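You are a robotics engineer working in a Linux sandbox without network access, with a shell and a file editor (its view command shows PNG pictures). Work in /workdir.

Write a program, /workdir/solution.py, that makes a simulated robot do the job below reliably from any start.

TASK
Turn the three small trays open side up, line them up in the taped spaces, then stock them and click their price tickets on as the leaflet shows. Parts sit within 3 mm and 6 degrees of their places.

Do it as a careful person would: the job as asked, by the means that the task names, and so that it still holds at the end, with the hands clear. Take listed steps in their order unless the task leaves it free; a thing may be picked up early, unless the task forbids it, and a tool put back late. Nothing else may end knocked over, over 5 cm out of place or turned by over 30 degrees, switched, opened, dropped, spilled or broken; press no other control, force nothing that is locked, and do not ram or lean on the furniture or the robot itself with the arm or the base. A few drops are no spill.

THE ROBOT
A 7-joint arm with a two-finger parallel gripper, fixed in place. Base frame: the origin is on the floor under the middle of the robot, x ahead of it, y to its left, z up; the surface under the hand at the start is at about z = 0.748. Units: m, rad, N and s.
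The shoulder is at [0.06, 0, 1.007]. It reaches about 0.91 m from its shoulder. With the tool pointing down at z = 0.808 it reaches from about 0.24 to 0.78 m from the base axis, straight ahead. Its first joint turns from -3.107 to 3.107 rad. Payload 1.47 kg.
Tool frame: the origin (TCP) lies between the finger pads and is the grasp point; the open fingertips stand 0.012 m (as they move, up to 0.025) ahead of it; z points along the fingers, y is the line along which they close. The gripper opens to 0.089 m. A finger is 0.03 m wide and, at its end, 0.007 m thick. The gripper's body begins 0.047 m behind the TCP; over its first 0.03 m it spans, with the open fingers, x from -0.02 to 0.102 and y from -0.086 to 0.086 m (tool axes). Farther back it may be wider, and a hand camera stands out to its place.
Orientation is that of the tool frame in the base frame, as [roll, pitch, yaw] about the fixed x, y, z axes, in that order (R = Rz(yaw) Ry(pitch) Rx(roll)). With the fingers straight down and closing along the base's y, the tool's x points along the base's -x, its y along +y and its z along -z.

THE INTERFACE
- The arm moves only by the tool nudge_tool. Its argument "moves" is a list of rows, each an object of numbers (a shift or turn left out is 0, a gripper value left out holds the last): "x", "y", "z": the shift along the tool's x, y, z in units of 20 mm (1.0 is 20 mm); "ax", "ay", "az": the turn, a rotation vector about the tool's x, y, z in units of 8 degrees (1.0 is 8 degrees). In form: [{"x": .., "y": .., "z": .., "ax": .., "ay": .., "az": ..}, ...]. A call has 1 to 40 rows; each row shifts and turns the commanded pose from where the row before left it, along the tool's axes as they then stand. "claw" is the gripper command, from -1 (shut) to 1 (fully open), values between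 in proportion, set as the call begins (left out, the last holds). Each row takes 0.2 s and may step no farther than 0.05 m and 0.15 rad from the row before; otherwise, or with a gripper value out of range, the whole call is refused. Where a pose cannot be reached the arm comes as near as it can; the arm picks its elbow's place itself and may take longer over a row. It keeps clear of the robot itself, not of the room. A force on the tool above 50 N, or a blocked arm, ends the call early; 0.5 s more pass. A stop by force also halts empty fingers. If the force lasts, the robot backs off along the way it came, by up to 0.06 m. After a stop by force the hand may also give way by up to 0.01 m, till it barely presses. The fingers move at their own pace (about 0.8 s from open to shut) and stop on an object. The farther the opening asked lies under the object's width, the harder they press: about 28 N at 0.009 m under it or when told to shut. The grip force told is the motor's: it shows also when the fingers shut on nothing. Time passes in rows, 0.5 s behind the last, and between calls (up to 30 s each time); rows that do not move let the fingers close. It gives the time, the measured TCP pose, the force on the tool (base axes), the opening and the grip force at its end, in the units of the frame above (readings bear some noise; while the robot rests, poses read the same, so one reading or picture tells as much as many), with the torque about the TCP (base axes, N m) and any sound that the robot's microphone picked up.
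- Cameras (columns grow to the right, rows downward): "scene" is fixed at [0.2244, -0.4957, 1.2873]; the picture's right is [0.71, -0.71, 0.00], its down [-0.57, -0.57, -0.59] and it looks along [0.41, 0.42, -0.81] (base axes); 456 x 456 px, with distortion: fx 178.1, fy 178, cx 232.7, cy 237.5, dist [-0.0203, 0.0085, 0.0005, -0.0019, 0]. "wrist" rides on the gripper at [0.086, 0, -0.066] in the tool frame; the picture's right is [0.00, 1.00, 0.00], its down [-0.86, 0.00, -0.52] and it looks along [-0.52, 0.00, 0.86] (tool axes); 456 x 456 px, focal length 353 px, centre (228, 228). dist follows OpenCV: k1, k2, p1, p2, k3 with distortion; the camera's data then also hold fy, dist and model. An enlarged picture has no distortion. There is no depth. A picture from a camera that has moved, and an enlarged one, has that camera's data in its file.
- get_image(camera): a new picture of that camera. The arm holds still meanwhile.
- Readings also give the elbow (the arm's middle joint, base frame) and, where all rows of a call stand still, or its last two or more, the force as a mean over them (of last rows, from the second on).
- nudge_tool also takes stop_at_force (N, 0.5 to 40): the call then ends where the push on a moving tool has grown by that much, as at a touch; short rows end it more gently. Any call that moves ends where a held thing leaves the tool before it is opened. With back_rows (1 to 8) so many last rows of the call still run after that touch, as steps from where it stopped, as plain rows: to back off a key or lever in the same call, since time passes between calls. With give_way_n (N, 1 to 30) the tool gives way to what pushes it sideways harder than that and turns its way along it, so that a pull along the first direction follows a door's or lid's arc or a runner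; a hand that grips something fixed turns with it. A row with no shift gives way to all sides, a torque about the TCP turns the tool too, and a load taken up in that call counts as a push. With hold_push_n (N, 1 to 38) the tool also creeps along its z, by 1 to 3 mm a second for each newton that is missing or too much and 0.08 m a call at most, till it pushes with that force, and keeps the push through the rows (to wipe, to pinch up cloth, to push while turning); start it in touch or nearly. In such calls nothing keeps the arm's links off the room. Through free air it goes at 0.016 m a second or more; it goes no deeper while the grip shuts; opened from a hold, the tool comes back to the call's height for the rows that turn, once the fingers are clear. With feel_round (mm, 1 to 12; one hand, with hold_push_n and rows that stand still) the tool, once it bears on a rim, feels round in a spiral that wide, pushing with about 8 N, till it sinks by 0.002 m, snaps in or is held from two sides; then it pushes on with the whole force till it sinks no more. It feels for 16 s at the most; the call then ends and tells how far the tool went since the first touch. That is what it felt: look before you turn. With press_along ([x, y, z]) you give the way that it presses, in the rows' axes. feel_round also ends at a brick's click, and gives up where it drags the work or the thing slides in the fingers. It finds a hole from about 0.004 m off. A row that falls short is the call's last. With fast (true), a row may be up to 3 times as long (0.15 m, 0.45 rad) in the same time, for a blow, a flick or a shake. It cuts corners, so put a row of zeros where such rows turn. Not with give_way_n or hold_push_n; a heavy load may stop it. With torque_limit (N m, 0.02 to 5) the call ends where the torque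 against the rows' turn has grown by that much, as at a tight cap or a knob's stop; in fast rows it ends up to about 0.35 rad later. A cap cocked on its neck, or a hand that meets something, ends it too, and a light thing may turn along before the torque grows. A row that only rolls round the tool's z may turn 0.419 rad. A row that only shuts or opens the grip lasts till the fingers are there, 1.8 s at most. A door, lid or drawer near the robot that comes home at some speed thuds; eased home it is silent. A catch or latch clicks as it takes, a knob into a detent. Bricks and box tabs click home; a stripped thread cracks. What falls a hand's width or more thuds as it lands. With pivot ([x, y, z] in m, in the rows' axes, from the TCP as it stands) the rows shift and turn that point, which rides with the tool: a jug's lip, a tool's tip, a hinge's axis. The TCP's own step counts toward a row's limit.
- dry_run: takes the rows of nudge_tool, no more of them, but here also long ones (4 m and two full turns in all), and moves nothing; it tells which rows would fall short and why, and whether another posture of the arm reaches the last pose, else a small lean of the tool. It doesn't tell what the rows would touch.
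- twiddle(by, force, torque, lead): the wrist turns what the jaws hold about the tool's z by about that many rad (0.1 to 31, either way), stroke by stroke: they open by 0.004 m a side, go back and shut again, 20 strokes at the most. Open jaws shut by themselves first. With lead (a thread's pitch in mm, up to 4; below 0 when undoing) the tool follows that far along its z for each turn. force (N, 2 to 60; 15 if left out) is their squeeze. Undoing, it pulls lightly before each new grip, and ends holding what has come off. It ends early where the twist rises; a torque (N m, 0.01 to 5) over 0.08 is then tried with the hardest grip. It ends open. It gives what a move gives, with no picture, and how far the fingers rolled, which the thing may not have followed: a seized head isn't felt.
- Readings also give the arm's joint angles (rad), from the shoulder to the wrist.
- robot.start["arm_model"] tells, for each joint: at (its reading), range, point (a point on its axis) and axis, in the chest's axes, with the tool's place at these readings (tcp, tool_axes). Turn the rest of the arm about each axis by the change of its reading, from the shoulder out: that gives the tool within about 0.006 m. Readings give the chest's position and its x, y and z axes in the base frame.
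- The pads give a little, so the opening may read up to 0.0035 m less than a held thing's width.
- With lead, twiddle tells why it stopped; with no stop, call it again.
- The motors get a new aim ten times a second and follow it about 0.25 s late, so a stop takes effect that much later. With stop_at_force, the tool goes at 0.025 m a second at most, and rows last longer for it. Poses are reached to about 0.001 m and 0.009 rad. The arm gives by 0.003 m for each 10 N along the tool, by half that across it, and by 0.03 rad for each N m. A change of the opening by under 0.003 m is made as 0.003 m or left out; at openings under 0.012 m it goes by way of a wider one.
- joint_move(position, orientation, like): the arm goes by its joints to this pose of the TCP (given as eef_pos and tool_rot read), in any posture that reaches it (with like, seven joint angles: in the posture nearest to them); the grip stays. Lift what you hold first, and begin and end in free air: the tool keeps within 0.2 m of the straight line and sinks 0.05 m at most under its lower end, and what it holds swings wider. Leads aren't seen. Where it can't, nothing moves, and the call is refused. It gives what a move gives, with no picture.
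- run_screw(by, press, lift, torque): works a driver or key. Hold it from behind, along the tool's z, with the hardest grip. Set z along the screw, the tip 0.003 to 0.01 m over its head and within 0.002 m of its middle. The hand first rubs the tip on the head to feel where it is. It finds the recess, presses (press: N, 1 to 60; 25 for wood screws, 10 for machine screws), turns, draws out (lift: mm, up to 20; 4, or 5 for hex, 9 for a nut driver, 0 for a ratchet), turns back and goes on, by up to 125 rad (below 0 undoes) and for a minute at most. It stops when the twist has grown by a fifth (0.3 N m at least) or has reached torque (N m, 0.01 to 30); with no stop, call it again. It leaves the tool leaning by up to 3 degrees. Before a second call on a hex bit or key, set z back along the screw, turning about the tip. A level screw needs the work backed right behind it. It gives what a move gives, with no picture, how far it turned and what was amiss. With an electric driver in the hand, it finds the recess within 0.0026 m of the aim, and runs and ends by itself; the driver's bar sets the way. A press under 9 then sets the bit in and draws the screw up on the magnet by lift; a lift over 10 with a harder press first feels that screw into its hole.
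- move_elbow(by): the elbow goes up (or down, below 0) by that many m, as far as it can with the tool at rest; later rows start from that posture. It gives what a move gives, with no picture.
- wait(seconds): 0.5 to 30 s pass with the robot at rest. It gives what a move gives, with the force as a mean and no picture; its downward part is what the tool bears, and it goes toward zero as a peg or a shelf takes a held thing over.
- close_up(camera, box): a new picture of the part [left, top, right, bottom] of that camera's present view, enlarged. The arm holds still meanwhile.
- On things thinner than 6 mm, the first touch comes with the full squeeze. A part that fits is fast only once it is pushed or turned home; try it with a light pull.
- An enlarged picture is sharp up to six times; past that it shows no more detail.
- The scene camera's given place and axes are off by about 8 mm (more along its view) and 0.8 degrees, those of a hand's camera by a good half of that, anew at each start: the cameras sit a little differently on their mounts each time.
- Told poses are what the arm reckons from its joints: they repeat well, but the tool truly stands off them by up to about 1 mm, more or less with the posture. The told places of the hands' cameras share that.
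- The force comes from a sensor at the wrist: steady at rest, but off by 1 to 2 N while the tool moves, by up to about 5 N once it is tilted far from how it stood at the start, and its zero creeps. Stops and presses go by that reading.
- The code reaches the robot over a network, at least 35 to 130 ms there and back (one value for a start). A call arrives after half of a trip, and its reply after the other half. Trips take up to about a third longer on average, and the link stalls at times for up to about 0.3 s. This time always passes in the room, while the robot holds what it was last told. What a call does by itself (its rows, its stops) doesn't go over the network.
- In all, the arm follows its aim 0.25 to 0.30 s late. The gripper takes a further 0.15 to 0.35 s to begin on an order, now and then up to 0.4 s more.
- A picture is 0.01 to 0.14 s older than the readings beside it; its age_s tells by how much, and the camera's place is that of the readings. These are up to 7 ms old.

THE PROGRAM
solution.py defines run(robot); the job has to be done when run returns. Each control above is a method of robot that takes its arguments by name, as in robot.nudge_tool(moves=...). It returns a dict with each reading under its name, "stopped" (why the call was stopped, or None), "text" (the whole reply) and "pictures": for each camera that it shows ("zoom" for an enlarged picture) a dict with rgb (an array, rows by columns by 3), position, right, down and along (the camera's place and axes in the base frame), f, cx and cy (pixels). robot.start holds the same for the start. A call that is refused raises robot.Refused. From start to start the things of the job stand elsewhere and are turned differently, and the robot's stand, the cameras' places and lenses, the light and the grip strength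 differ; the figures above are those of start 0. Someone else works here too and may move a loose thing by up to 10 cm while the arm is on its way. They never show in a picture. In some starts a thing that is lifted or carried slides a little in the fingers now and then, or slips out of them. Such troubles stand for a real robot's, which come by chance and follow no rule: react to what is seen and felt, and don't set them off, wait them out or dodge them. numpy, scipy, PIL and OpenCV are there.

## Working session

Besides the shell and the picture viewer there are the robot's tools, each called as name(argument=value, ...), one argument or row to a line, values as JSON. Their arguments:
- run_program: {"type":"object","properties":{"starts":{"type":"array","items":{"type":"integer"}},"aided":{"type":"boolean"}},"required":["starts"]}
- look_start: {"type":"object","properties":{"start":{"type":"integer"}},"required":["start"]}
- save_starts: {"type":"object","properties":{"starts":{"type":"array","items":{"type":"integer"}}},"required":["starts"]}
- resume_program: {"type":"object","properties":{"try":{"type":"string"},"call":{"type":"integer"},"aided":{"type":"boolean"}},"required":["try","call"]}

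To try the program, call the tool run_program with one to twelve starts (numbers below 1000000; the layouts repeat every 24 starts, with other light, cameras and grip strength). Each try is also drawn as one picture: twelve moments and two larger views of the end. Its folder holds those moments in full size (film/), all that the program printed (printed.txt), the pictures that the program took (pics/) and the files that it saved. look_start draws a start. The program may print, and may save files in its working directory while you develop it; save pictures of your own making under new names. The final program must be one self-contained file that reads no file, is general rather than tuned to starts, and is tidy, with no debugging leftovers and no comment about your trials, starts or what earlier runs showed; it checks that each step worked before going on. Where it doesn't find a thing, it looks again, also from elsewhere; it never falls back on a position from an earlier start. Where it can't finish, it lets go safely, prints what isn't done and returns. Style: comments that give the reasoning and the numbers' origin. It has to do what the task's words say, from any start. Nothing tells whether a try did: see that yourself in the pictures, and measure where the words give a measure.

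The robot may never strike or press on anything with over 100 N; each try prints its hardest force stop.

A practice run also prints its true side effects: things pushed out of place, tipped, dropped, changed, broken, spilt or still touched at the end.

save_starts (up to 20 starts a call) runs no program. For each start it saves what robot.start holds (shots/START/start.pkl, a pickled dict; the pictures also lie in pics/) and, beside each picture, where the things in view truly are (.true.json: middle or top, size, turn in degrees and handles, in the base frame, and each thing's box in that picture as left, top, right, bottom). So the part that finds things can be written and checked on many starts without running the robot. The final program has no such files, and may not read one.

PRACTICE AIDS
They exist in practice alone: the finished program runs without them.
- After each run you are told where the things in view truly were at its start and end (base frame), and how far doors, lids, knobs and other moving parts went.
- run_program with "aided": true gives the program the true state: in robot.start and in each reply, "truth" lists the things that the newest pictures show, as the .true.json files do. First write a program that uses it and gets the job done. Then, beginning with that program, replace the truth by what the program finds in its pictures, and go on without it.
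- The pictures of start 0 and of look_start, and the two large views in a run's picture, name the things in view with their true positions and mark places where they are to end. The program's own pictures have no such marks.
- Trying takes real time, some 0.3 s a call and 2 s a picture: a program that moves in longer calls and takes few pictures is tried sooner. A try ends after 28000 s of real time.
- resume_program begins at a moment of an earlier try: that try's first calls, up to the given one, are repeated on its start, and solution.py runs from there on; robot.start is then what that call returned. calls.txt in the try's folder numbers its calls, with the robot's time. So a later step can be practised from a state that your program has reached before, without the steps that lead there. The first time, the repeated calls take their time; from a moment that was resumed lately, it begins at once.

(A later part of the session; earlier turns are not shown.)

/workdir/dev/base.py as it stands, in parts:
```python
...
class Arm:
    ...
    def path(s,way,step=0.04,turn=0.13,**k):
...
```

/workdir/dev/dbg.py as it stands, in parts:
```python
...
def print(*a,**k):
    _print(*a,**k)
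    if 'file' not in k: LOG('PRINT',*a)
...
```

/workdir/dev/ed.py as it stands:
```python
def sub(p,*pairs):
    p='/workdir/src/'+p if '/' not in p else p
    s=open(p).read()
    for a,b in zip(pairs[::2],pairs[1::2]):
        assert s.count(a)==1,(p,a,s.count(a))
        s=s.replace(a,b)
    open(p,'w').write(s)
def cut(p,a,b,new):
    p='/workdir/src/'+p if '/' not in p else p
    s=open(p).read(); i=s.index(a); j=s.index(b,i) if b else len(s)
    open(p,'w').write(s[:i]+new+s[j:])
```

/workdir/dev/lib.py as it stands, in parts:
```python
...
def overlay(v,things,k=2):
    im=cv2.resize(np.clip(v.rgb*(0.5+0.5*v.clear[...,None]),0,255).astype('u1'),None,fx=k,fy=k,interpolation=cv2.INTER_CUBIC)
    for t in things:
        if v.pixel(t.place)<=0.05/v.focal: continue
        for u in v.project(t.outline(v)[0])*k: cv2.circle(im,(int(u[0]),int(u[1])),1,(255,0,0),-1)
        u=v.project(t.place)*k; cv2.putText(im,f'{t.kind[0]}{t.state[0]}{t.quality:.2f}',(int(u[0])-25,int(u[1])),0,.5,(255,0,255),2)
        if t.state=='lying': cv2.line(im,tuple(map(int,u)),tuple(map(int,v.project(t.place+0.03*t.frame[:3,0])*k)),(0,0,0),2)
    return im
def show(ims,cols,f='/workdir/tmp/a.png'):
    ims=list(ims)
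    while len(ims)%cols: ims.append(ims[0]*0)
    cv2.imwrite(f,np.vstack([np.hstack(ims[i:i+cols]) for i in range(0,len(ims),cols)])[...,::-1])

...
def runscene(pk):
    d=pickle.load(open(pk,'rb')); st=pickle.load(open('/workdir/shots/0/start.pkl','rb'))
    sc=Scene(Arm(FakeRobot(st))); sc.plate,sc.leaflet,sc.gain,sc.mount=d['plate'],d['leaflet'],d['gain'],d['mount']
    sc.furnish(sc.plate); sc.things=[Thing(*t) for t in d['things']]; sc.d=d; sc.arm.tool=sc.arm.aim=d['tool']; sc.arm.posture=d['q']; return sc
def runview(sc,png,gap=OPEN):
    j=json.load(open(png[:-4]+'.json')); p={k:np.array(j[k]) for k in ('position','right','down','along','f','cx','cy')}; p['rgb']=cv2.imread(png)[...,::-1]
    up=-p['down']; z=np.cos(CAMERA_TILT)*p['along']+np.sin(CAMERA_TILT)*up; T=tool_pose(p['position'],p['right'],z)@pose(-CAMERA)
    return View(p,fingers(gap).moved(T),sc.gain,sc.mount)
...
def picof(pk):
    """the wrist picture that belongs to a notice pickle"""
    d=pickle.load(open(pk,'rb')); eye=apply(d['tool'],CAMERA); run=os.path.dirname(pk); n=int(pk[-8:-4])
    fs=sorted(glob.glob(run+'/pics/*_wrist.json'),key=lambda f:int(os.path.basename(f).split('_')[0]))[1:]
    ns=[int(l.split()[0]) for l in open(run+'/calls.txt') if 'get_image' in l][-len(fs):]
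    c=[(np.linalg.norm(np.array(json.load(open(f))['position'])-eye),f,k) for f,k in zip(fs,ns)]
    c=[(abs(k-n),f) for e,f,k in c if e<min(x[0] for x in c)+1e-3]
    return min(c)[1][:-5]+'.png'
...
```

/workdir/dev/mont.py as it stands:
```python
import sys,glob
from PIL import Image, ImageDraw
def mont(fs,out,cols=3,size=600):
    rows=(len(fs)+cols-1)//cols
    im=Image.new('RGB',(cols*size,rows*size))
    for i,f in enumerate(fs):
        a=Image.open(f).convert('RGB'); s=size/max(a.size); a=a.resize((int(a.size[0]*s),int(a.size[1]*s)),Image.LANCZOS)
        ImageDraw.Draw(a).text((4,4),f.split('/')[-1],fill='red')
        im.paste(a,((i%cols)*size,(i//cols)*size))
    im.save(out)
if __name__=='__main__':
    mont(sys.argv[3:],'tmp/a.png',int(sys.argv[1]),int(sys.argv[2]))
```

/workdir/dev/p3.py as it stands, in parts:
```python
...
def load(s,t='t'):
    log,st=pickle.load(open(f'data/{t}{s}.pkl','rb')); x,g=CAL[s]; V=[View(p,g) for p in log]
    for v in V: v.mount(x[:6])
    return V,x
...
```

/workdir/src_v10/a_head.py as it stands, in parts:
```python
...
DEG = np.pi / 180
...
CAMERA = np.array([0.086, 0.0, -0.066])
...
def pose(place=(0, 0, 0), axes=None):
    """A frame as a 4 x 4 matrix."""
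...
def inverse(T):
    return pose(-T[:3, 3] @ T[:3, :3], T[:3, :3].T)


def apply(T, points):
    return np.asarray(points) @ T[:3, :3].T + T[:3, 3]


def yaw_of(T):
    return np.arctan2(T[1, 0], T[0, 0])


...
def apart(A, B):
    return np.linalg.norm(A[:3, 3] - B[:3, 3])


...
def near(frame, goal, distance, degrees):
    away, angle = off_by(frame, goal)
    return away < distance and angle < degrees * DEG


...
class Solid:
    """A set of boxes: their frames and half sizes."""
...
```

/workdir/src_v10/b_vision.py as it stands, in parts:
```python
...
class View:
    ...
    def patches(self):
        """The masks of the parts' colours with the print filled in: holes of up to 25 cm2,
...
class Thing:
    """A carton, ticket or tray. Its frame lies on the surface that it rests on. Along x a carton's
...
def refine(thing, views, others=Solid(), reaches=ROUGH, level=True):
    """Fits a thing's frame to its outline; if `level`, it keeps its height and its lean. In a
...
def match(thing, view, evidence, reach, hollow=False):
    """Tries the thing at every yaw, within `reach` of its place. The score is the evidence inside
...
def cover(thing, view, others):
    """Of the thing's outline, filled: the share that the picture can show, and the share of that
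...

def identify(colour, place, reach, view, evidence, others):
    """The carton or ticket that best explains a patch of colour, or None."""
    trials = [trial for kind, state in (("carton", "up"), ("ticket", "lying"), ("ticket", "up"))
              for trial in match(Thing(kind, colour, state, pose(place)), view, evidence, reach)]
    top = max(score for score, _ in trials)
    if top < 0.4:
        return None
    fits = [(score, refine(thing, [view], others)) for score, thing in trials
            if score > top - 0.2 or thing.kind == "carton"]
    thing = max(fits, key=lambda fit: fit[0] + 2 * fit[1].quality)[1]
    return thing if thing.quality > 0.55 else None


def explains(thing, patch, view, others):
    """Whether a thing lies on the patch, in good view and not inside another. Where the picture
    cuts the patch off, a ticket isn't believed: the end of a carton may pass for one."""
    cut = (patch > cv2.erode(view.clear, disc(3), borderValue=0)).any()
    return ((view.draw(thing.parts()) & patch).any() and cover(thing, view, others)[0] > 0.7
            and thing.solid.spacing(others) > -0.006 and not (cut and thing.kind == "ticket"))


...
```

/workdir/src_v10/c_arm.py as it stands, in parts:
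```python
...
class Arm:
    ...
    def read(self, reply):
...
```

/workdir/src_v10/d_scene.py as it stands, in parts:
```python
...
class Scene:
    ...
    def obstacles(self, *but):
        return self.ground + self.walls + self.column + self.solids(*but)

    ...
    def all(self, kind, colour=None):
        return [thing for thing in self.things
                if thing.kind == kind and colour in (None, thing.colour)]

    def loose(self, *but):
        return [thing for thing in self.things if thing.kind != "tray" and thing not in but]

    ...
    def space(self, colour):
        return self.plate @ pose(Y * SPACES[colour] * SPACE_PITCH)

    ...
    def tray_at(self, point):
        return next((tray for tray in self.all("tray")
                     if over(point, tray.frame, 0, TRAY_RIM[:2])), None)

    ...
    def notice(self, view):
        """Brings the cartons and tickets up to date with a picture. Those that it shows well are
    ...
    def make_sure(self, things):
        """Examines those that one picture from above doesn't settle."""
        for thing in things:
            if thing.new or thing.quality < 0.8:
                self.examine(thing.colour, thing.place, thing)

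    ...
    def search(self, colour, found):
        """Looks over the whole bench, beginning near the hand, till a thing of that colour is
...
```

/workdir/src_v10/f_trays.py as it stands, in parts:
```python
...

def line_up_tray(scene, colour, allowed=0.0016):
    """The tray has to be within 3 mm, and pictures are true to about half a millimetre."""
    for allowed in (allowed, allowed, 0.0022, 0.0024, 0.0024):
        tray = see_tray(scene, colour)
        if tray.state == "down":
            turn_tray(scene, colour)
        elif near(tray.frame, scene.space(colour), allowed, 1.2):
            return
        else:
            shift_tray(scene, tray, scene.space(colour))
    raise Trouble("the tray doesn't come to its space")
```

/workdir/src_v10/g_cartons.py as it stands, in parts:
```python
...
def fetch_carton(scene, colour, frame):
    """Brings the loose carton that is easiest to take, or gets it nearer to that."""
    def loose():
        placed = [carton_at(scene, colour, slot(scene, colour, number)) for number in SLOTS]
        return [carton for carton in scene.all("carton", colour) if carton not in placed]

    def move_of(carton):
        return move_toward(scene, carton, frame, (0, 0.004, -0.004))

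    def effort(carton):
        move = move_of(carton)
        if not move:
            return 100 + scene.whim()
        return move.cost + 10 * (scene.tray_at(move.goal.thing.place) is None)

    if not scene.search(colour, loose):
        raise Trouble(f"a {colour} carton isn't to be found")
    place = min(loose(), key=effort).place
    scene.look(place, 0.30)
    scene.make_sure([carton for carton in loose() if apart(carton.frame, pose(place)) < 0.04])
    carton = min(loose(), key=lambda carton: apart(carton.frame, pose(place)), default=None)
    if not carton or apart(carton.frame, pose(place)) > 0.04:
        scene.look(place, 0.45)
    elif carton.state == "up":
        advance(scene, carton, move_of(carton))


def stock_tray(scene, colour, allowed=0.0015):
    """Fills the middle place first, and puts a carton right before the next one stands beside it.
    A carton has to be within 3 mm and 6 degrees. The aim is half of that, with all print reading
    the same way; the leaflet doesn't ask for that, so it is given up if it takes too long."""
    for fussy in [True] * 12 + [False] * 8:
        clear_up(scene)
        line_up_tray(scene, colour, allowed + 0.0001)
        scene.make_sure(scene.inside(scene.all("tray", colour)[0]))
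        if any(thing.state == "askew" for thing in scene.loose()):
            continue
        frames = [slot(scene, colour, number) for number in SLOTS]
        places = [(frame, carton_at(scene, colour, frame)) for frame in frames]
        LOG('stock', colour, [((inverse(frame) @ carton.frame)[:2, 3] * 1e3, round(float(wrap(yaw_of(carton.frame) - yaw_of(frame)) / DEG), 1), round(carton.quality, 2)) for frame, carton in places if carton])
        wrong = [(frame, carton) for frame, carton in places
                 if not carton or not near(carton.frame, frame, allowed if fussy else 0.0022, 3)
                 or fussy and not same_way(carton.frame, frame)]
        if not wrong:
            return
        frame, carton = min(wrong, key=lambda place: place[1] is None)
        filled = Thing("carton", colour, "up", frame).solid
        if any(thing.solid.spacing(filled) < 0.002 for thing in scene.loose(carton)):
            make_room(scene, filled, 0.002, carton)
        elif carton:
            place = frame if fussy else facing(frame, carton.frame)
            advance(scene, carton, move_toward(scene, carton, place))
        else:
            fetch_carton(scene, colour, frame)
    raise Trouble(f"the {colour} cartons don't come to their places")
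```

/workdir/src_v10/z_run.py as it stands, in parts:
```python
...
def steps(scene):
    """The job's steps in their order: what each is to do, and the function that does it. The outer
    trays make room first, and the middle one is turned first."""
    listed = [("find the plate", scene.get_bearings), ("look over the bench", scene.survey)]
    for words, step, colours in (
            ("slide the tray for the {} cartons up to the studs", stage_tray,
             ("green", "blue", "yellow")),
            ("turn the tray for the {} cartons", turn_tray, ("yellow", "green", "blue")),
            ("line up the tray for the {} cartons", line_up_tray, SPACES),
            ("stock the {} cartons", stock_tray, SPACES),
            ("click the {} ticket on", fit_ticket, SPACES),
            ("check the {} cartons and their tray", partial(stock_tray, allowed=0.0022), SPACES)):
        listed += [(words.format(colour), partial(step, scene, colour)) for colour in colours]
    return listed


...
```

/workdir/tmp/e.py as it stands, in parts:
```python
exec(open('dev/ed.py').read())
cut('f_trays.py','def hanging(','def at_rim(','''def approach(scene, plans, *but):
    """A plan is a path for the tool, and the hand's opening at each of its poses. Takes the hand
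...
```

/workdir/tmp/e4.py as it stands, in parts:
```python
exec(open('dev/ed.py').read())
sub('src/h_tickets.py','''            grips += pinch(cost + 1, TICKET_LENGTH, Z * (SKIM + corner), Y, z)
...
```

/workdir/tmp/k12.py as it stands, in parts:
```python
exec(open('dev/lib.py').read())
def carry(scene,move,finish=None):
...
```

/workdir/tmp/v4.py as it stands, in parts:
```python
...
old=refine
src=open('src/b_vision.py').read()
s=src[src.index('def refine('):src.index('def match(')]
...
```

```bash
cd /workdir; grep -n "MOVE\|hover\|met\|BACK\|back\|shut tool" runs/069_start65/log.txt | cut -c1-260; ls runs/069_start65/d*; n=$(grep "met tool" runs/069_start65/log.txt | head -1 | sed 's/\[\([0-9]*\).*/\1/'); awk -v n=$n '$1>=n-5 && $1<=n+2' runs/069_start65/trace.txt | cut -c1-200
```

```text
62:[212 t316 cpu22] MOVE carton green up -> up cost 0.35 grip 0.0 tilt 0.0 0.0 open 66.0 66.0 rooms 0.08 0.27 from [200.7 170.6 -16. ] to [  0.3 238.4   3. ]
63:[216 t321 cpu22] hover 0.88 1.0 0.94 [-0. -0.] -0.01
64:[218 t326 cpu22] met tool [650.5 116.5 791.6] err [0. 0. 0.] F [0.  0.2 0.8] gap 66.0
65:[218 t326 cpu22] PRINT Trying to stock the green cartons: the fingers met something at the green carton.
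66:[218 t326 cpu22] BACK [650.5 116.5 791.6] [0.  0.2 0.8] [('blue carton', np.float64(17.0)), ('green carton', np.float64(11.9)), ('green ticket', np.float64(13.3))] walls 30.0 links 30.0
83:[290 t416 cpu28] MOVE carton green up -> up cost 4.16 grip 0.27 tilt 0.0 0.0 open 50.0 66.0 rooms 3.48 0.22 from [200.5 170.6 -16. ] to [  0.1 238.3   3. ]
84:[296 t425 cpu28] hover 0.87 1.0 0.94 [ 0.7 -1.6] -0.26
85:[299 t432 cpu28] shut tool [650.2 116.3 782.7] err [ 0.1 -0.1 -0.4] F [-0.3  0.4  0.4] gap 42.1
213 t318.3 joint [650.5 116.1 868. ] F[ 0.2 -0.1  0.2] gap 87.9 0.0 q[0.2 0.5 0.  1.6 0.  1.  0.2] 0 
214 t319.6 nudge [650.5 116.1 867.9] F[ 0.3 -0.1  0.3] gap 66.0 0.0 q[0.2 0.5 0.  1.6 0.  1.  0.2] 1 
215 t320.7 wait [650.5 116.1 867.9] F[ 0.3 -0.1  0.5] gap 66.0 0.1 q[0.2 0.5 0.  1.6 0.  1.  0.2] 0 
217 t321.6 nudge [650.7 116.8 852.1] F[-0.1 -0.1  0.6] gap 66.0 0.0 q[0.2 0.6 0.  1.6 0.  1.  0.2] 1 
218 t325.5 nudge [650.5 116.5 791.6] F[0.  0.2 0.8] gap 66.0 0.2 q[ 0.2  0.6  0.   1.7 -0.   0.8  0.2] 17 stopped in row 17: the force on the tool changed by as much 
220 t326.6 wait [650.3 116.5 791.6] F[0.3 0.2 0.7] gap 66.0 0.5 q[ 0.2  0.6  0.   1.7 -0.   0.8  0.2] 0 ls: cannot access 'runs/069_start65/d*': No such file or directory
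```

```bash
cd /workdir; sed -n 50,84p runs/069_start65/log.txt | cut -c1-200; ls runs/069_start65/n0{1[7-9],2}*.jpg; python dev/mont.py 3 600 $(ls runs/069_start65/n00[3-6]*.jpg | head -5) runs/069_start65/n0212.jpg
```

```text
[177 t266 cpu19] seen yellow up [1.2 1.6 0. ] -0.01 1.0 1 0.0
[184 t280 cpu19] pinched tool [530.8 -52.8 805. ] err [-0.3 -0.2  0.5] F [-0.4  0.3  2.2] gap 3.1
[185 t280 cpu19] shifted tool [529.3 -54.1 804.7] err [-0.6  0.1  0.2] F [0.9 0.5 3. ] gap 3.1
[191 t288 cpu19] seen yellow up [0.  0.4 0. ] -0.23 0.91 1 0.0
[191 t288 cpu20] STEP line up the tray for the blue cartons
[194 t291 cpu20] seen blue up [ 0.5 -1.3  0. ] 0.14 0.97 1 0.0
[194 t291 cpu20] STEP stock the green cartons
[204 t304 cpu20] examine green carton [0.94] [201.2  46.4 -16. ]
[204 t304 cpu20] barcode green [ 0.  -0.1 -2.4]
[204 t304 cpu20] examined green carton up 0.94 [200.7  45.1 -16. ] z [0. 0. 1.] x [ 1. -0.  0.]
[208 t310 cpu20] seen green up [0.7 0.9 0. ] 0.18 0.99 1 0.0
[208 t310 cpu20] stock green []
[212 t316 cpu22] MOVE carton green up -> up cost 0.35 grip 0.0 tilt 0.0 0.0 open 66.0 66.0 rooms 0.08 0.27 from [200.7 170.6 -16. ] to [  0.3 238.4   3. ]
[216 t321 cpu22] hover 0.88 1.0 0.94 [-0. -0.] -0.01
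[218 t326 cpu22] met tool [650.5 116.5 791.6] err [0. 0. 0.] F [0.  0.2 0.8] gap 66.0
[218 t326 cpu22] PRINT Trying to stock the green cartons: the fingers met something at the green carton.
[218 t326 cpu22] BACK [650.5 116.5 791.6] [0.  0.2 0.8] [('blue carton', np.float64(17.0)), ('green carton', np.float64(11.9)), ('green ticket', np.float64(13.3))] walls 30.0 links 30.0
[221 t329 cpu22] STEP stock the green cartons
[233 t345 cpu22] examine green carton [0.96] [200.7 170.6 -16. ]
[233 t345 cpu22] barcode green [ 0.   0.  -2.4]
[233 t345 cpu22] examined green carton up 0.96 [200.1 170.6 -16. ] z [0. 0. 1.] x [-1.  0.  0.]
[245 t359 cpu22] examine green ticket [0.59, 0.42, 0.53] [210.   96.2 -16. ]
[252 t368 cpu24] tumbled [('c', 0.94), ('c', 0.94), ('c', 0.94), ('c', 0.94), ('c', 0.93)] [0.89, 0.89, 0.89, 0.89, 0.89]
[261 t381 cpu24] barcode green [ 0.   0.7 -5. ]
[261 t381 cpu24] examined green carton up 0.89 [195.2 106.4 -16. ] z [0. 0. 1.] x [ 1. -0.  0.]
[272 t395 cpu25] examine green carton [0.96] [200.7  44.5 -16. ]
[272 t395 cpu25] barcode green [ 0.   0.1 -2.4]
[272 t395 cpu25] examined green carton up 0.96 [200.5  45.2 -16. ] z [0. 0. 1.] x [ 1. -0.  0.]
[275 t398 cpu25] seen green up [0.3 0.6 0. ] 0.21 0.98 1 0.0
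[275 t398 cpu25] stock green []
[290 t416 cpu28] examine green carton [0.95] [200.2 170.6 -16. ]
[290 t416 cpu28] barcode green [ 0.   0.  -2.4]
[290 t416 cpu28] examined green carton up 0.95 [200.5 170.6 -16. ] z [0. 0. 1.] x [-1.  0.  0.]
[290 t416 cpu28] MOVE carton green up -> up cost 4.16 grip 0.27 tilt 0.0 0.0 open 50.0 66.0 rooms 3.48 0.22 from [200.5 170.6 -16. ] to [  0.1 238.3   3. ]
[296 t425 cpu28] hover 0.87 1.0 0.94 [ 0.7 -1.6] -0.26
runs/069_start65/n0171.jpg
runs/069_start65/n0174.jpg
runs/069_start65/n0177.jpg
runs/069_start65/n0191.jpg
runs/069_start65/n0194.jpg
runs/069_start65/n0208.jpg
runs/069_start65/n0212.jpg
runs/069_start65/n0275.jpg
runs/069_start65/n0278.jpg
```

View /workdir/tmp/a.png

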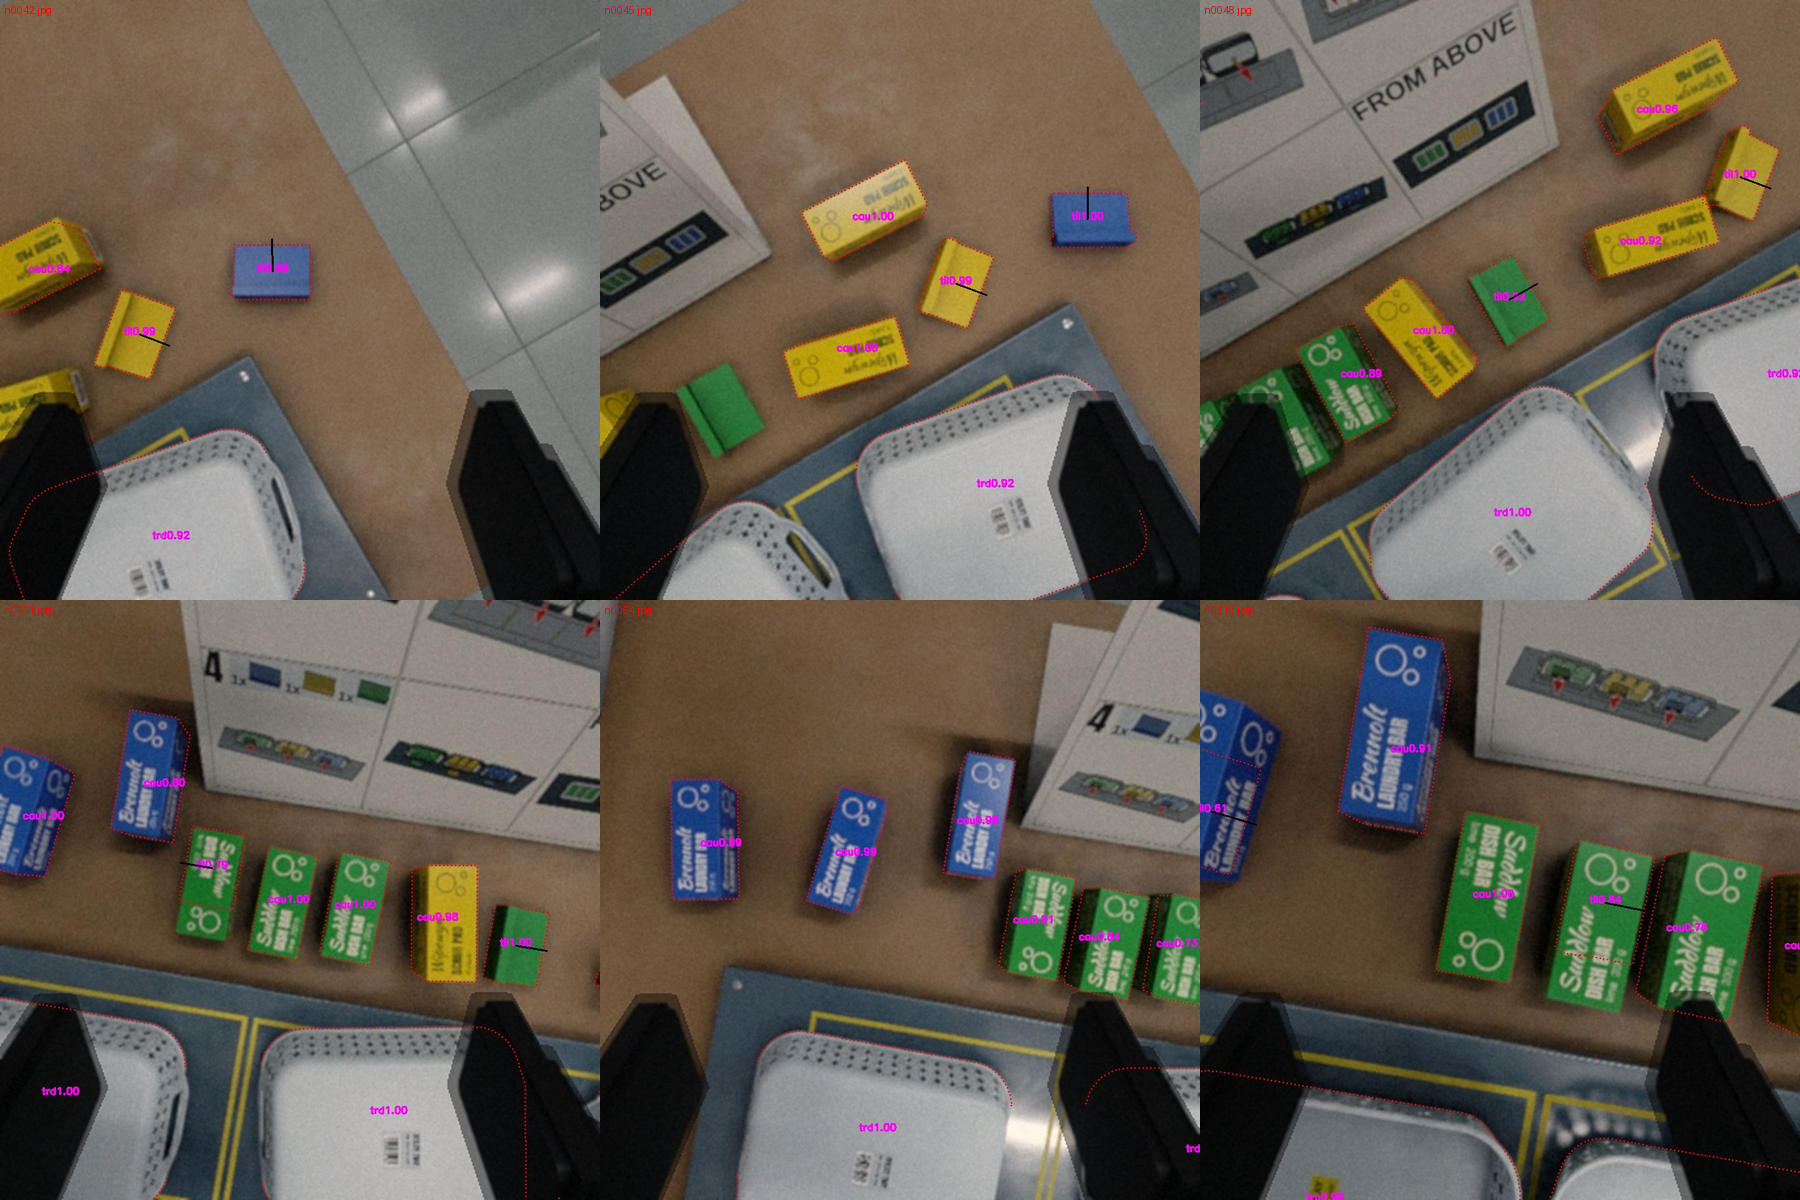

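```bash
cd /workdir; cat > tmp/w2.py <<'E'
exec(open('dev/lib.py').read())
_id=identify
def identify(colour, place, reach, view, evidence, others):
    trials = [trial for kind, state in (("carton", "up"), ("ticket", "lying"), ("ticket", "up"))
              for trial in match(Thing(kind, colour, state, pose(place)), view, evidence, reach)]
    print(' identify',colour,P(place),round(reach,3))
    for s,t in trials:
        f=refine(t,[view],others); print('   ',t.kind,t.state,round(s,2),P(t.place),round(yaw_of(t.frame)/DEG),'->',round(f.quality,2),P(f.place),round(yaw_of(f.frame)/DEG),np.round(cover(f,view,others),2))
    return _id(colour, place, reach, view, evidence, others)
for f in sys.argv[1:]:
    sc=runscene(f); sc.surveyed=True; P=lambda p: np.round(apply(inverse(sc.plate),p)[:2]*1e3).astype(int).tolist()
    sc.things=[Thing(*t) for t in pickle.loads(sc.d['before'])]
    v=runview(sc,picof(f),round(sc.d['gap'],3)); print(f)
    for t in sc.loose():
        o=sc.obstacles(t); c=cover(t,v,o)
        if c[0]>0.3: fit=refine(t,[v],o,reaches=(0.004,0.0015,0.001)); print(' known',t,t.state,P(t.place),round(t.quality,2),np.round(c,2),'->',round(fit.quality,2),P(fit.place))
    sc.notice(v); print([(str(t),P(t.place),round(t.quality,2),t.new) for t in sc.loose() if cover(t,v,Solid())[0]>0.3])
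    show([overlay(v,sc.things),np.repeat(np.uint8(cv2.resize(v.patches['green'],None,fx=2,fy=2)*255)[...,None],3,2)],2)
E
python tmp/w2.py runs/069_start65/n0051.pkl runs/069_start65/n0212.pkl
```

```text
runs/069_start65/n0051.pkl
 known green carton up [200, 46] 0.89 [1.   0.96] -> 1.0 [201, 44]
 known green ticket lying [191, -114] 0.92 [1.   0.89] -> 1.0 [191, -114]
 known yellow carton up [202, -33] 1.0 [1.   0.93] -> 0.98 [202, -33]
 identify green [195, 109] 0.031
    carton up 0.78 [195, 107] 0 -> 1.0 [195, 107] -2 [1.   0.99]
    ticket lying 0.74 [180, 109] -90 -> 0.76 [179, 107] -92 [1.   0.95]
    ticket lying 0.73 [180, 111] 90 -> 0.79 [179, 110] 88 [1.   0.95]
    ticket up 0.46 [180, 123] 90 -> 0.7 [180, 122] 89 [1.   0.97]
 identify green [201, 175] 0.032
    carton up 0.88 [201, 173] 0 -> 0.69 [202, 173] -1 [1.   0.92]
    ticket lying 0.73 [215, 180] 90 -> 0.79 [215, 179] 89 [1.   0.94]
    ticket lying 0.73 [215, 175] -90 -> 0.76 [215, 176] -90 [1.   0.93]
    ticket up 0.46 [215, 190] 90 -> 0.76 [209, 188] 89 [1. 1.]
 identify green [166, 176] 0.025
    carton up 0.3 [168, 178] 100 -> 0.0 [168, 178] 100 [0.96 0.42]
    ticket lying 0.39 [170, 169] 10 -> 0.62 [177, 166] 0 [0.63 0.73]
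    ticket lying 0.39 [167, 168] -170 -> 0.64 [174, 166] 179 [0.61 0.72]
    ticket up 0.42 [165, 168] 10 -> 0.48 [160, 166] -1 [0.89 0.66]
 identify blue [289, 246] 0.038
    carton up 0.83 [283, 240] 0 -> 0.8 [283, 239] 0 [1.   0.88]
    ticket lying 0.62 [271, 255] 90 -> 0.75 [267, 254] 90 [1.  0.9]
    ticket lying 0.6 [311, 244] -90 -> 0.63 [310, 246] -89 [1.   0.92]
    ticket up 0.47 [268, 257] 90 -> 0.78 [268, 256] 90 [1.   0.96]
 identify blue [242, 341] 0.038
    carton up 0.6 [234, 344] 170 -> 1.0 [234, 345] 173 [0.91 0.89]
    ticket lying 0.58 [264, 352] 170 -> 0.73 [264, 353] 168 [1.   0.92]
    ticket lying 0.57 [267, 352] -10 -> 0.67 [268, 354] -7 [0.98 0.92]
    ticket up 0.59 [216, 334] 80 -> 0.72 [215, 336] 83 [1.   0.88]
[('green carton', [201, 44], 1.0, False), ('green ticket', [191, -114], 1.0, False), ('yellow carton', [202, -33], 0.98, False), ('green carton', [195, 107], 1.0, True), ('green ticket', [215, 179], 0.79, True), ('blue carton', [283, 239], 0.8, True), ('blue carton', [234, 345], 1.0, True)]
runs/069_start65/n0212.pkl
 known blue carton up [283, 238] 0.98 [1.   0.89] -> 0.91 [283, 239]
 known green carton up [200, 170] 0.91 [1.   0.99] -> 1.0 [201, 171]
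 known green carton up [195, 107] 0.84 [1.   0.92] -> 0.39 [195, 105]
 known blue ticket lying [224, 355] 0.61 [0.55 1.  ] -> 0.0 [224, 355]
 known green carton up [201, 45] 0.94 [1.  0.8] -> 0.76 [201, 45]
 identify green [195, 102] 0.032
    carton up 0.85 [195, 105] 0 -> 0.38 [195, 104] -2 [1.   0.94]
    ticket lying 0.72 [179, 101] 90 -> 0.48 [178, 101] 88 [1.   0.96]
    ticket lying 0.7 [209, 97] -90 -> 0.84 [210, 96] -92 [1.   0.97]
    ticket up 0.45 [208, 86] 90 -> 0.66 [203, 89] 88 [1.   0.99]
 identify green [213, 34] 0.028
    carton up 0.63 [200, 43] 0 -> 0.76 [201, 45] -2 [1.   0.81]
    ticket lying 0.62 [215, 27] -90 -> 0.56 [215, 27] -91 [1.   0.93]
    ticket lying 0.57 [215, 36] 90 -> 0.56 [216, 35] 88 [1.   0.88]
    ticket up 0.46 [213, 25] 90 -> 0.72 [211, 30] 88 [1.   0.91]
 identify green [161, 104] 0.025
    carton up 0.29 [176, 127] 60 -> 0.33 [177, 131] 68 [1.   0.73]
    ticket lying 0.42 [164, 108] -20 -> 0.56 [170, 112] -4 [0.81 0.69]
    ticket lying 0.42 [159, 104] 160 -> 0.22 [161, 101] 153 [0.65 0.66]
    ticket up 0.41 [160, 102] 20 -> 0.35 [158, 104] 19 [0.94 0.69]
 identify blue [273, 333] 0.025
    carton up 0.26 [273, 358] 70 -> 0.51 [268, 372] 83 [0.21 0.96]
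    ticket lying 0.38 [268, 350] 160 -> 0.64 [267, 354] 166 [0.53 0.92]
    ticket lying 0.38 [270, 347] -20 -> 0.52 [270, 351] -15 [0.51 0.9 ]
    ticket up 0.39 [262, 326] 120 -> 0.33 [258, 323] 123 [1.  0.7]
[('blue ticket', [224, 355], 0.61, False), ('blue carton', [283, 239], 0.91, False), ('green carton', [201, 171], 1.0, False), ('green ticket', [210, 96], 0.84, True), ('green carton', [201, 45], 0.76, True)]
```

View /workdir/tmp/a.png

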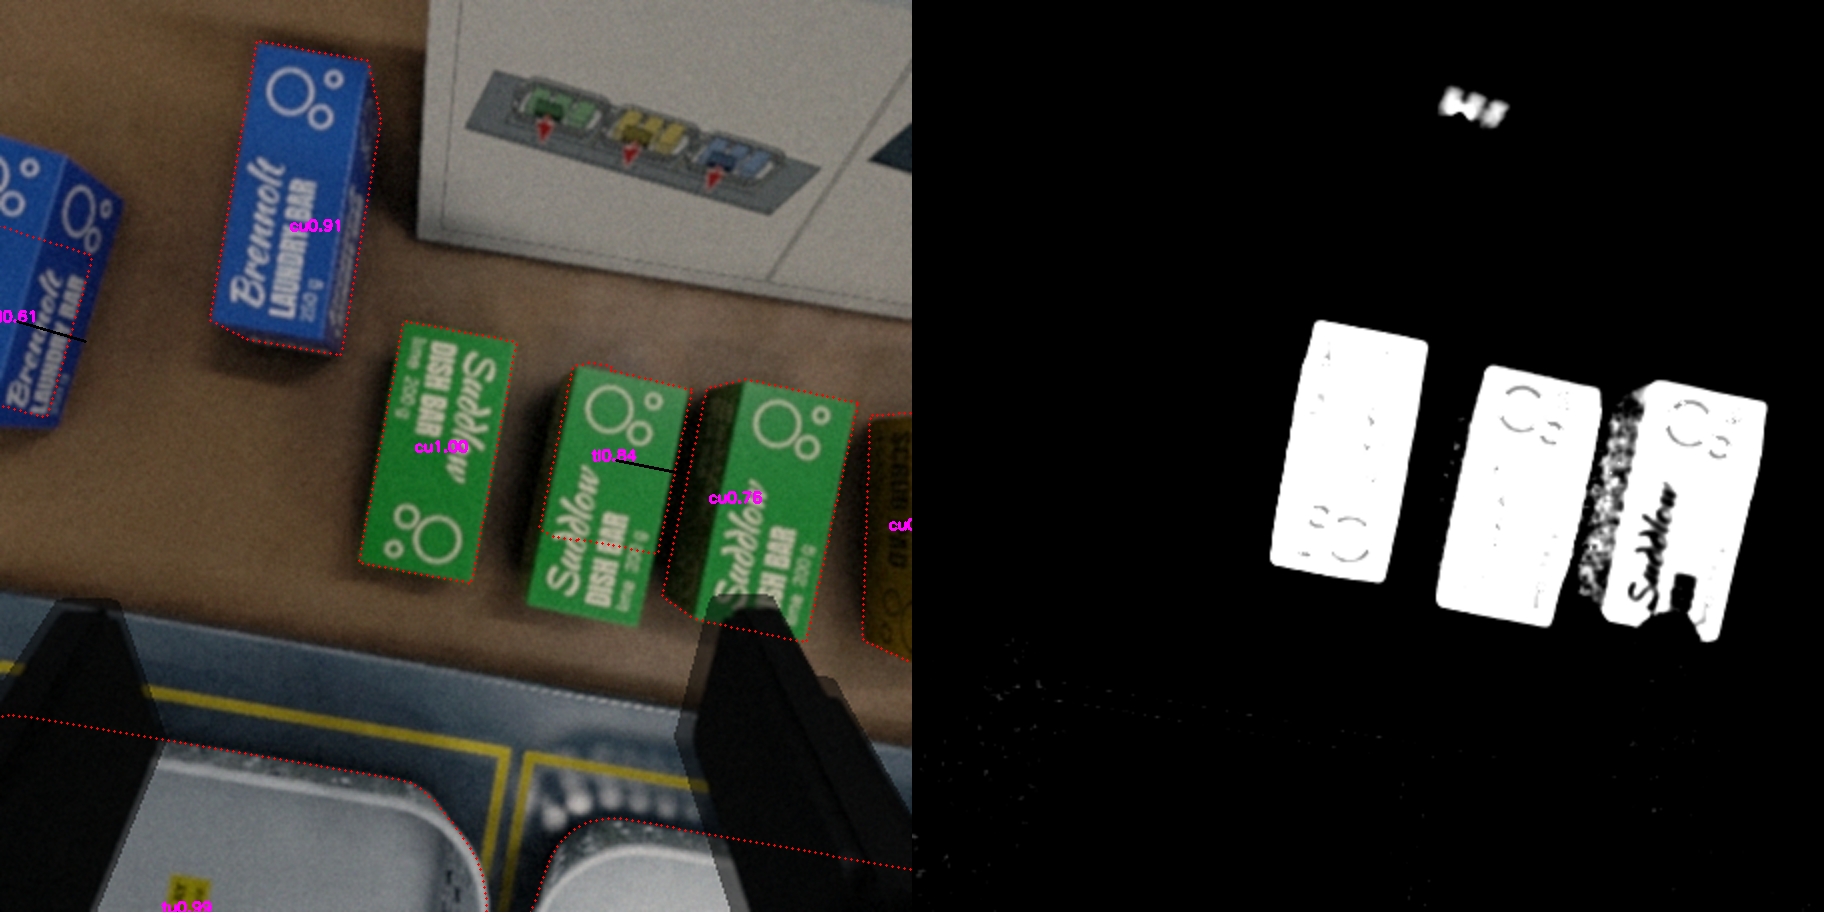

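```bash
cd /workdir; cat tmp/reg.py; ls data | tr '\n' ' '; ls shots | tr '\n' ' '
```

```text
import sys
exec(open('dev/lib.py').read().replace('/workdir/src/','/workdir/'+sys.argv[1]+'/'))
np.set_printoptions(precision=4,suppress=True,linewidth=200)
for run in ['runs/056_start26','runs/056_start30','runs/055_start4']:
    js=sorted(glob.glob(run+'/pics/*_wrist.json'),key=lambda f:int(os.path.basename(f).split('_')[0]))[1:]
    P=np.array([json.load(open(f))['position'] for f in js])
    ns=np.array([int(l.split()[0]) for l in open(run+'/calls.txt') if 'get_image' in l][-len(js):])
    pks=sorted(glob.glob(run+'/n*.pkl')); sc=runscene(pks[0]); gain=sc.gain
    sc.mount=np.zeros(6); V=[runview(sc,f[:-5]+'.png') for f in js[:8]]
    score,pl=find_plate(V[:3]); j=json.load(open(js[0])); z=np.cos(CAMERA_TILT)*np.array(j['along'])-np.sin(CAMERA_TILT)*np.array(j['down'])
    pl,m,miss=calibrate(V,pl,tool_pose(np.array(j['position']),np.array(j['right']),z)@pose(-CAMERA)); print(round(score,3),pl[:3,3],m,round(miss,3))
    t=find_tray(V[:2],pl[:3,3],0.1); print(t.state,t.place,round(t.quality,3))
    for pk in pks[::4]:
        sc=runscene(pk); n=int(pk[-8:-4]); e=np.linalg.norm(P-apply(sc.d['tool'],CAMERA),axis=1)
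        i=np.argmin(np.where(e<e.min()+1e-3,np.abs(ns-n),1e9)); v=runview(sc,js[i][:-5]+'.png')
        sc.things=[Thing(*t) for t in pickle.loads(sc.d['before'])]; sc.notice(v)
        print(n,len(sc.things),sum(t.frame[:3,[0,3]].ravel() for t in sc.things),round(sum(t.quality for t in sc.things),3))
for f in sorted(glob.glob('runs/055_start*/e*.pkl'))[::9]:
    d=pickle.load(open(f,'rb')); sc=runscene(f)
    V=[View(v,Solid(*v['screen']),sc.gain,sc.mount) for v in d['views']]
    it=iter(V+V); Scene.view=lambda *a: next(it)
    g=d['guess'] and Thing(*d['guess']); sc.things+=[g] if g else []
    t=sc.examine(d['colour'],d['place'],g); print(f,t and (str(t),t.state,t.place,t.body[:3,0],round(t.quality,2)))
cal.pkl cal2.pkl cal3.pkl s0.pkl s1.pkl s10.pkl s11.pkl s12.pkl s13.pkl s14.pkl s15.pkl s16.pkl s17.pkl s18.pkl s19.pkl s2.pkl s3.pkl s4.pkl s5.pkl s6.pkl s7.pkl s8.pkl s9.pkl t0.pkl t1.pkl t10.pkl t11.pkl t12.pkl t13.pkl t14.pkl t15.pkl t16.pkl t17.pkl t18.pkl t19.pkl t2.pkl t3.pkl t4.pkl t5.pkl t6.pkl t7.pkl t8.pkl t9.pkl things.pkl 0 1 10 11 12 13 14 15 16 17 18 19 2 3 4 5 6 7 8 9 
```

```bash
cd /workdir; cat > tmp/w3.py <<'E'
exec(open('dev/lib.py').read())
_id=identify; ROWS=[]
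def identify(colour, place, reach, view, evidence, others):
    trials = [trial for kind, state in (("carton", "up"), ("ticket", "lying"), ("ticket", "up"))
              for trial in match(Thing(kind, colour, state, pose(place)), view, evidence, reach)]
    top = max(score for score, _ in trials)
    if top<0.4: return None
    fits=[(s,refine(t,[view],others)) for s,t in trials if s>top-0.2 or t.kind=='carton']
    best=max(fits,key=lambda f:f[0]+2*f[1].quality)[1]
    near_=[t for t in TRUTH if t.colour==colour and np.linalg.norm((t.place-best.place)[:2])<0.03]
    true=min(near_,key=lambda t:np.linalg.norm((t.place-best.place)[:2]),default=None)
    if true is not None:
        ROWS.append(dict(pk=PK,colour=colour,true=(true.kind,true.state),fits=[(t.kind,t.state,float(s),t.quality,float(np.linalg.norm((t.place-true.place)[:2])),cover(t,view,others)[0]) for s,t in fits],scores=[(t.kind,t.state,float(s)) for s,t in trials],seen=cover(true,view,others)[0],tray=bool(SC.tray_at(true.place))))
    return best if best.quality>0.55 else None
k=int(sys.argv[1])
for run in (sorted(glob.glob('runs/056_start*')+glob.glob('runs/065_start*'))+['runs/069_start65'])[k::2]:
    js=sorted(glob.glob(run+'/pics/*_wrist.json'),key=lambda f:int(os.path.basename(f).split('_')[0]))[1:]
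    P=np.array([json.load(open(f))['position'] for f in js])
    ns=np.array([int(l.split()[0]) for l in open(run+'/calls.txt') if 'get_image' in l][-len(js):])
    pks=sorted(glob.glob(run+'/n*.pkl')); allk=[[Thing(*t) for t in pickle.load(open(pk,'rb'))['things']] for pk in pks]
    for a,PK in enumerate(pks):
        if not (a<6 or (a>14 and a%3==0 and a<90)): continue
        SC=sc=runscene(PK); n=int(PK[-8:-4]); e=np.linalg.norm(P-apply(sc.d['tool'],CAMERA),axis=1)
        i=np.argmin(np.where(e<e.min()+1e-3,np.abs(ns-n),1e9)); v=runview(sc,js[i][:-5]+'.png',round(sc.d['gap'],3))
        TRUTH=[t for ts in allk[a:a+(12 if a<6 else 1)] for t in ts if t.kind!='tray' and t.quality>0.9 and t.state!='askew']
        sc.things=sc.all('tray'); sc.notice(v)
    pickle.dump(ROWS,open(f'tmp/w3_{k}.pkl','wb')); print(run,len(ROWS),flush=True)
E
(timeout 570 python tmp/w3.py 0 > tmp/w3_0.txt 2>&1 &  timeout 570 python tmp/w3.py 1 > tmp/w3_1.txt 2>&1; wait); tail -n 2 tmp/w3_0.txt tmp/w3_1.txt
```

```text
==> tmp/w3_0.txt <==
runs/065_start56 868
runs/069_start65 903

==> tmp/w3_1.txt <==
runs/065_start55 781
runs/065_start59 863
```

```bash
cd /workdir; cat > tmp/w4.py <<'E'
import pickle,numpy as np,collections
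R=pickle.load(open('tmp/w3_0.pkl','rb'))+pickle.load(open('tmp/w3_1.pkl','rb'))
R=[r for r in R if r['seen']>0.5]
print(len(R),collections.Counter(r['true'] for r in R))
for kind in ('carton','ticket'):
    d=np.array([max(s for k,_,s in r['scores'] if k=='ticket')-r['scores'][0][2] for r in R if r['true'][0]==kind])
    print(kind,'ticket-carton score',np.round(np.percentile(d,[0,1,5,25,50,75,95,99,100]),2))
def test(name,rule):
    c=collections.Counter()
    for r in R:
        b=rule(r)
        got='none' if b is None or b[3]<=0.55 or b[5]<=0.7 else b[0]
        c[r['true'][0][0]+'>'+got+('' if got!=r['true'][0] or b[4]<0.005 else '-off')]+=1
    print(name,sorted(c.items()))
test('now',lambda r:max(r['fits'],key=lambda f:f[2]+2*f[3]))
for w in (1,0.5): test(f'w{w}',lambda r:max(r['fits'],key=lambda f:f[2]+w*f[3]))
for m in (0.1,0.05,0,-0.03):
    def rule(r):
        cs=r['scores'][0][2]; ts=max(s for k,_,s in r['scores'] if k=='ticket')
        return max([f for f in r['fits'] if f[0]=='carton' or ts>cs-m],key=lambda f:f[2]+2*f[3])
    test(f'm{m}',rule)
E
python tmp/w4.py
```

```text
1683 Counter({('carton', 'up'): 1240, ('ticket', 'lying'): 366, ('ticket', 'up'): 77})
carton ticket-carton score [-0.36 -0.33 -0.26 -0.17 -0.13 -0.06  0.18  0.24  0.29]
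ticket ticket-carton score [0.08 0.18 0.22 0.28 0.33 0.41 0.59 0.61 0.63]
now [('c>carton', 1083), ('c>carton-off', 19), ('c>none', 81), ('c>ticket', 57), ('t>none', 18), ('t>ticket', 423), ('t>ticket-off', 2)]
w1 [('c>carton', 1077), ('c>carton-off', 16), ('c>none', 64), ('c>ticket', 83), ('t>none', 18), ('t>ticket', 423), ('t>ticket-off', 2)]
w0.5 [('c>carton', 1064), ('c>carton-off', 15), ('c>none', 41), ('c>ticket', 120), ('t>none', 18), ('t>ticket', 423), ('t>ticket-off', 2)]
m0.1 [('c>carton', 1084), ('c>carton-off', 19), ('c>none', 82), ('c>ticket', 55), ('t>none', 18), ('t>ticket', 423), ('t>ticket-off', 2)]
m0.05 [('c>carton', 1084), ('c>carton-off', 20), ('c>none', 82), ('c>ticket', 54), ('t>none', 18), ('t>ticket', 423), ('t>ticket-off', 2)]
m0 [('c>carton', 1084), ('c>carton-off', 20), ('c>none', 83), ('c>ticket', 53), ('t>none', 18), ('t>ticket', 423), ('t>ticket-off', 2)]
m-0.03 [('c>carton', 1084), ('c>carton-off', 20), ('c>none', 83), ('c>ticket', 53), ('t>none', 18), ('t>ticket', 423), ('t>ticket-off', 2)]
```

```bash
cd /workdir; cat >> tmp/w4.py <<'E'
print()
R=[r for r in R if r['seen']>0.95]
test('now',lambda r:max(r['fits'],key=lambda f:f[2]+2*f[3]))
for m in (0,0.05,0.1,0.15,0.18):
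    def rule(r):
        cs=r['scores'][0][2]; ts=max(s for k,_,s in r['scores'] if k=='ticket')
        return max([f for f in r['fits'] if f[0]=='carton' or ts>cs+m],key=lambda f:f[2]+2*f[3])
    test(f'm{m}',rule)
for r in R:
    b=max(r['fits'],key=lambda f:f[2]+2*f[3])
    if r['true'][0]=='carton' and (b[0]=='ticket' or b[3]<=.55): print(r['pk'][5:],r['colour'],r['tray'],np.round(r['fits'][0][2:5],3),b[:2],np.round(b[2:4],2))
E
python tmp/w4.py | tail -n +12
```

```text
now [('c>carton', 983), ('c>carton-off', 10), ('c>none', 2), ('c>ticket', 14), ('t>ticket', 385), ('t>ticket-off', 1)]
m0 [('c>carton', 984), ('c>carton-off', 11), ('c>none', 3), ('c>ticket', 11), ('t>ticket', 385), ('t>ticket-off', 1)]
m0.05 [('c>carton', 984), ('c>carton-off', 11), ('c>none', 3), ('c>ticket', 11), ('t>ticket', 385), ('t>ticket-off', 1)]
m0.1 [('c>carton', 984), ('c>carton-off', 11), ('c>none', 3), ('c>ticket', 11), ('t>carton', 2), ('t>ticket', 383), ('t>ticket-off', 1)]
m0.15 [('c>carton', 985), ('c>carton-off', 11), ('c>none', 3), ('c>ticket', 10), ('t>carton', 3), ('t>ticket', 382), ('t>ticket-off', 1)]
m0.18 [('c>carton', 985), ('c>carton-off', 13), ('c>none', 6), ('c>ticket', 5), ('t>carton', 3), ('t>ticket', 382), ('t>ticket-off', 1)]
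065_start40/n0438.pkl blue False [0.382 0.663 0.02 ] ('ticket', 'up') [0.56 0.72]
065_start40/n0491.pkl blue False [0.302 0.    0.026] ('ticket', 'up') [0.47 0.6 ]
065_start40/n0491.pkl blue False [0.323 0.69  0.025] ('ticket', 'up') [0.61 0.76]
065_start40/n0613.pkl yellow False [0.322 0.816 0.007] ('ticket', 'lying') [0.5  0.83]
065_start48/n0047.pkl yellow False [0.406 0.966 0.   ] ('ticket', 'lying') [0.61 0.91]
065_start51/n0056.pkl blue False [0.306 0.46  0.026] ('ticket', 'up') [0.48 0.66]
065_start54/n0478.pkl blue False [0.375 0.452 0.008] ('ticket', 'up') [0.57 0.73]
069_start65/n0051.pkl green False [0.877 0.688 0.003] ('ticket', 'lying') [0.73 0.79]
069_start65/n0051.pkl green False [0.296 0.    0.033] ('ticket', 'lying') [0.39 0.64]
056_start29/n0039.pkl blue False [0.417 0.598 0.023] ('ticket', 'up') [0.5 0.7]
056_start31/n0034.pkl yellow False [0.775 0.562 0.006] ('ticket', 'lying') [0.7  0.78]
056_start33/n0042.pkl blue False [0.482 0.663 0.001] ('ticket', 'lying') [0.63 0.63]
065_start43/n0055.pkl blue False [0.328 0.413 0.017] ('ticket', 'lying') [0.38 0.71]
065_start55/n0267.pkl green False [0.428 0.366 0.01 ] ('ticket', 'lying') [0.57 0.57]
065_start59/n0277.pkl green True [0.879 0.537 0.001] ('ticket', 'lying') [0.74 0.64]
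065_start59/n0277.pkl green True [0.299 0.377 0.025] ('ticket', 'lying') [0.4  0.71]
```

```bash
cd /workdir; python - <<'E'
exec(open('dev/ed.py').read())
cut('b_vision.py','def identify(','def explains(','''def identify(colour, place, reach, view, evidence, others):
    """The carton or ticket that best explains a patch of colour, or None. A ticket's outline also
    fits three edges of a carton's top, so it has to match the patch better than a carton does."""
    carton, *tickets = [
        found for kind, state in (("carton", "up"), ("ticket", "lying"), ("ticket", "up"))
        for found in match(Thing(kind, colour, state, pose(place)), view, evidence, reach)]
    top = max(score for score, _ in [carton, *tickets])
    if top < 0.4:
        return None
    rivals = [found for found in tickets if top > carton[0] + 0.05 and found[0] > top - 0.2]
    fits = [(score, refine(thing, [view], others)) for score, thing in [carton, *rivals]]
    thing = max(fits, key=lambda fit: fit[0] + 2 * fit[1].quality)[1]
    return thing if thing.quality > 0.55 else None


''')
sub('g_cartons.py','''    scene.make_sure([carton for carton in loose() if apart(carton.frame, pose(place)) < 0.04])
''','''    # The fingers also come near its neighbours.
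    scene.make_sure([thing for thing in scene.loose() if apart(thing.frame, pose(place)) < 0.1])
''')
E
python tmp/w2.py runs/069_start65/n0051.pkl runs/069_start65/n0212.pkl | grep "^\["; grep -h "seen .* up" runs/056_start*/log.txt runs/065_start*/log.txt | wc -l
python - <<'E'
import re,glob,numpy as np
first=[];after=[]
for f in glob.glob('/workdir/runs/056_start*/log.txt')+glob.glob('/workdir/runs/065_start*/log.txt'):
    prev=None
    for l in open(f):
        if 'shifted tool' in l: prev='shift'
        elif 'down tool' in l: prev='flip'
        m=re.search(r'seen (\w+) up \[([^\]]*)\] (\S+)',l)
        if m:
            v=np.array(m.group(2).split(),float); 
            if prev=='shift': after.append(np.hypot(*v[:2]))
            if prev=='flip': first.append(np.hypot(*v[:2]))
            prev=None
print(len(first),np.percentile(first,[25,50,75,90,100])); print(len(after),np.percentile(after,[25,50,75,90,100]))
E
```

```text
[('green carton', [201, 44], 1.0, False), ('green ticket', [191, -114], 1.0, False), ('yellow carton', [202, -33], 0.98, False), ('green carton', [195, 107], 1.0, True), ('green carton', [202, 173], 0.69, True), ('blue carton', [283, 239], 0.8, True), ('blue carton', [234, 345], 1.0, True)]
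[('blue ticket', [224, 355], 0.61, False), ('blue carton', [283, 239], 0.91, False), ('green carton', [201, 171], 1.0, False), ('green carton', [201, 45], 0.76, True), ('green carton', [195, 107], 0.6, False)]
681
71 [1.12910471 1.91049732 3.265716   3.96232255 4.50998891]
62 [0.41529894 0.66978116 1.07703296 1.3848562  1.90262976]
```

```bash
cd /workdir; python - <<'E'
exec(open('dev/ed.py').read())
sub('f_trays.py','''def line_up_tray(scene, colour, allowed=0.0016):
    """The tray has to be within 3 mm, and pictures are true to about half a millimetre."""
    for allowed in (allowed, allowed, 0.0022, 0.0024, 0.0024):
''','''def line_up_tray(scene, colour, aim=0.001):
    """The tray has to be within 3 mm, and pictures are true to about half a millimetre. A shift is
    true to about one, so the `aim` is eased if it is missed twice."""
    for eased in (0, 0, 0.0016, 0.0022, 0.0024, 0.0024):
''','near(tray.frame, scene.space(colour), allowed, 1.2)','near(tray.frame, scene.space(colour), max(aim, eased), 1.2)')
sub('g_cartons.py','line_up_tray(scene, colour, allowed + 0.0001)','line_up_tray(scene, colour, allowed)')
sub('z_run.py','allowed=0.0022','allowed=0.002')
E
for s in 62 66 23; do echo -n "$s: "; awk '{if(p=="wait"&&$4!="get_image") printf "%s ",$1; p=$4}' runs/068_start$s/calls.txt; echo; done
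```

```text
62: 736 
66: 607 797 1138 1228 
23: 68 
```

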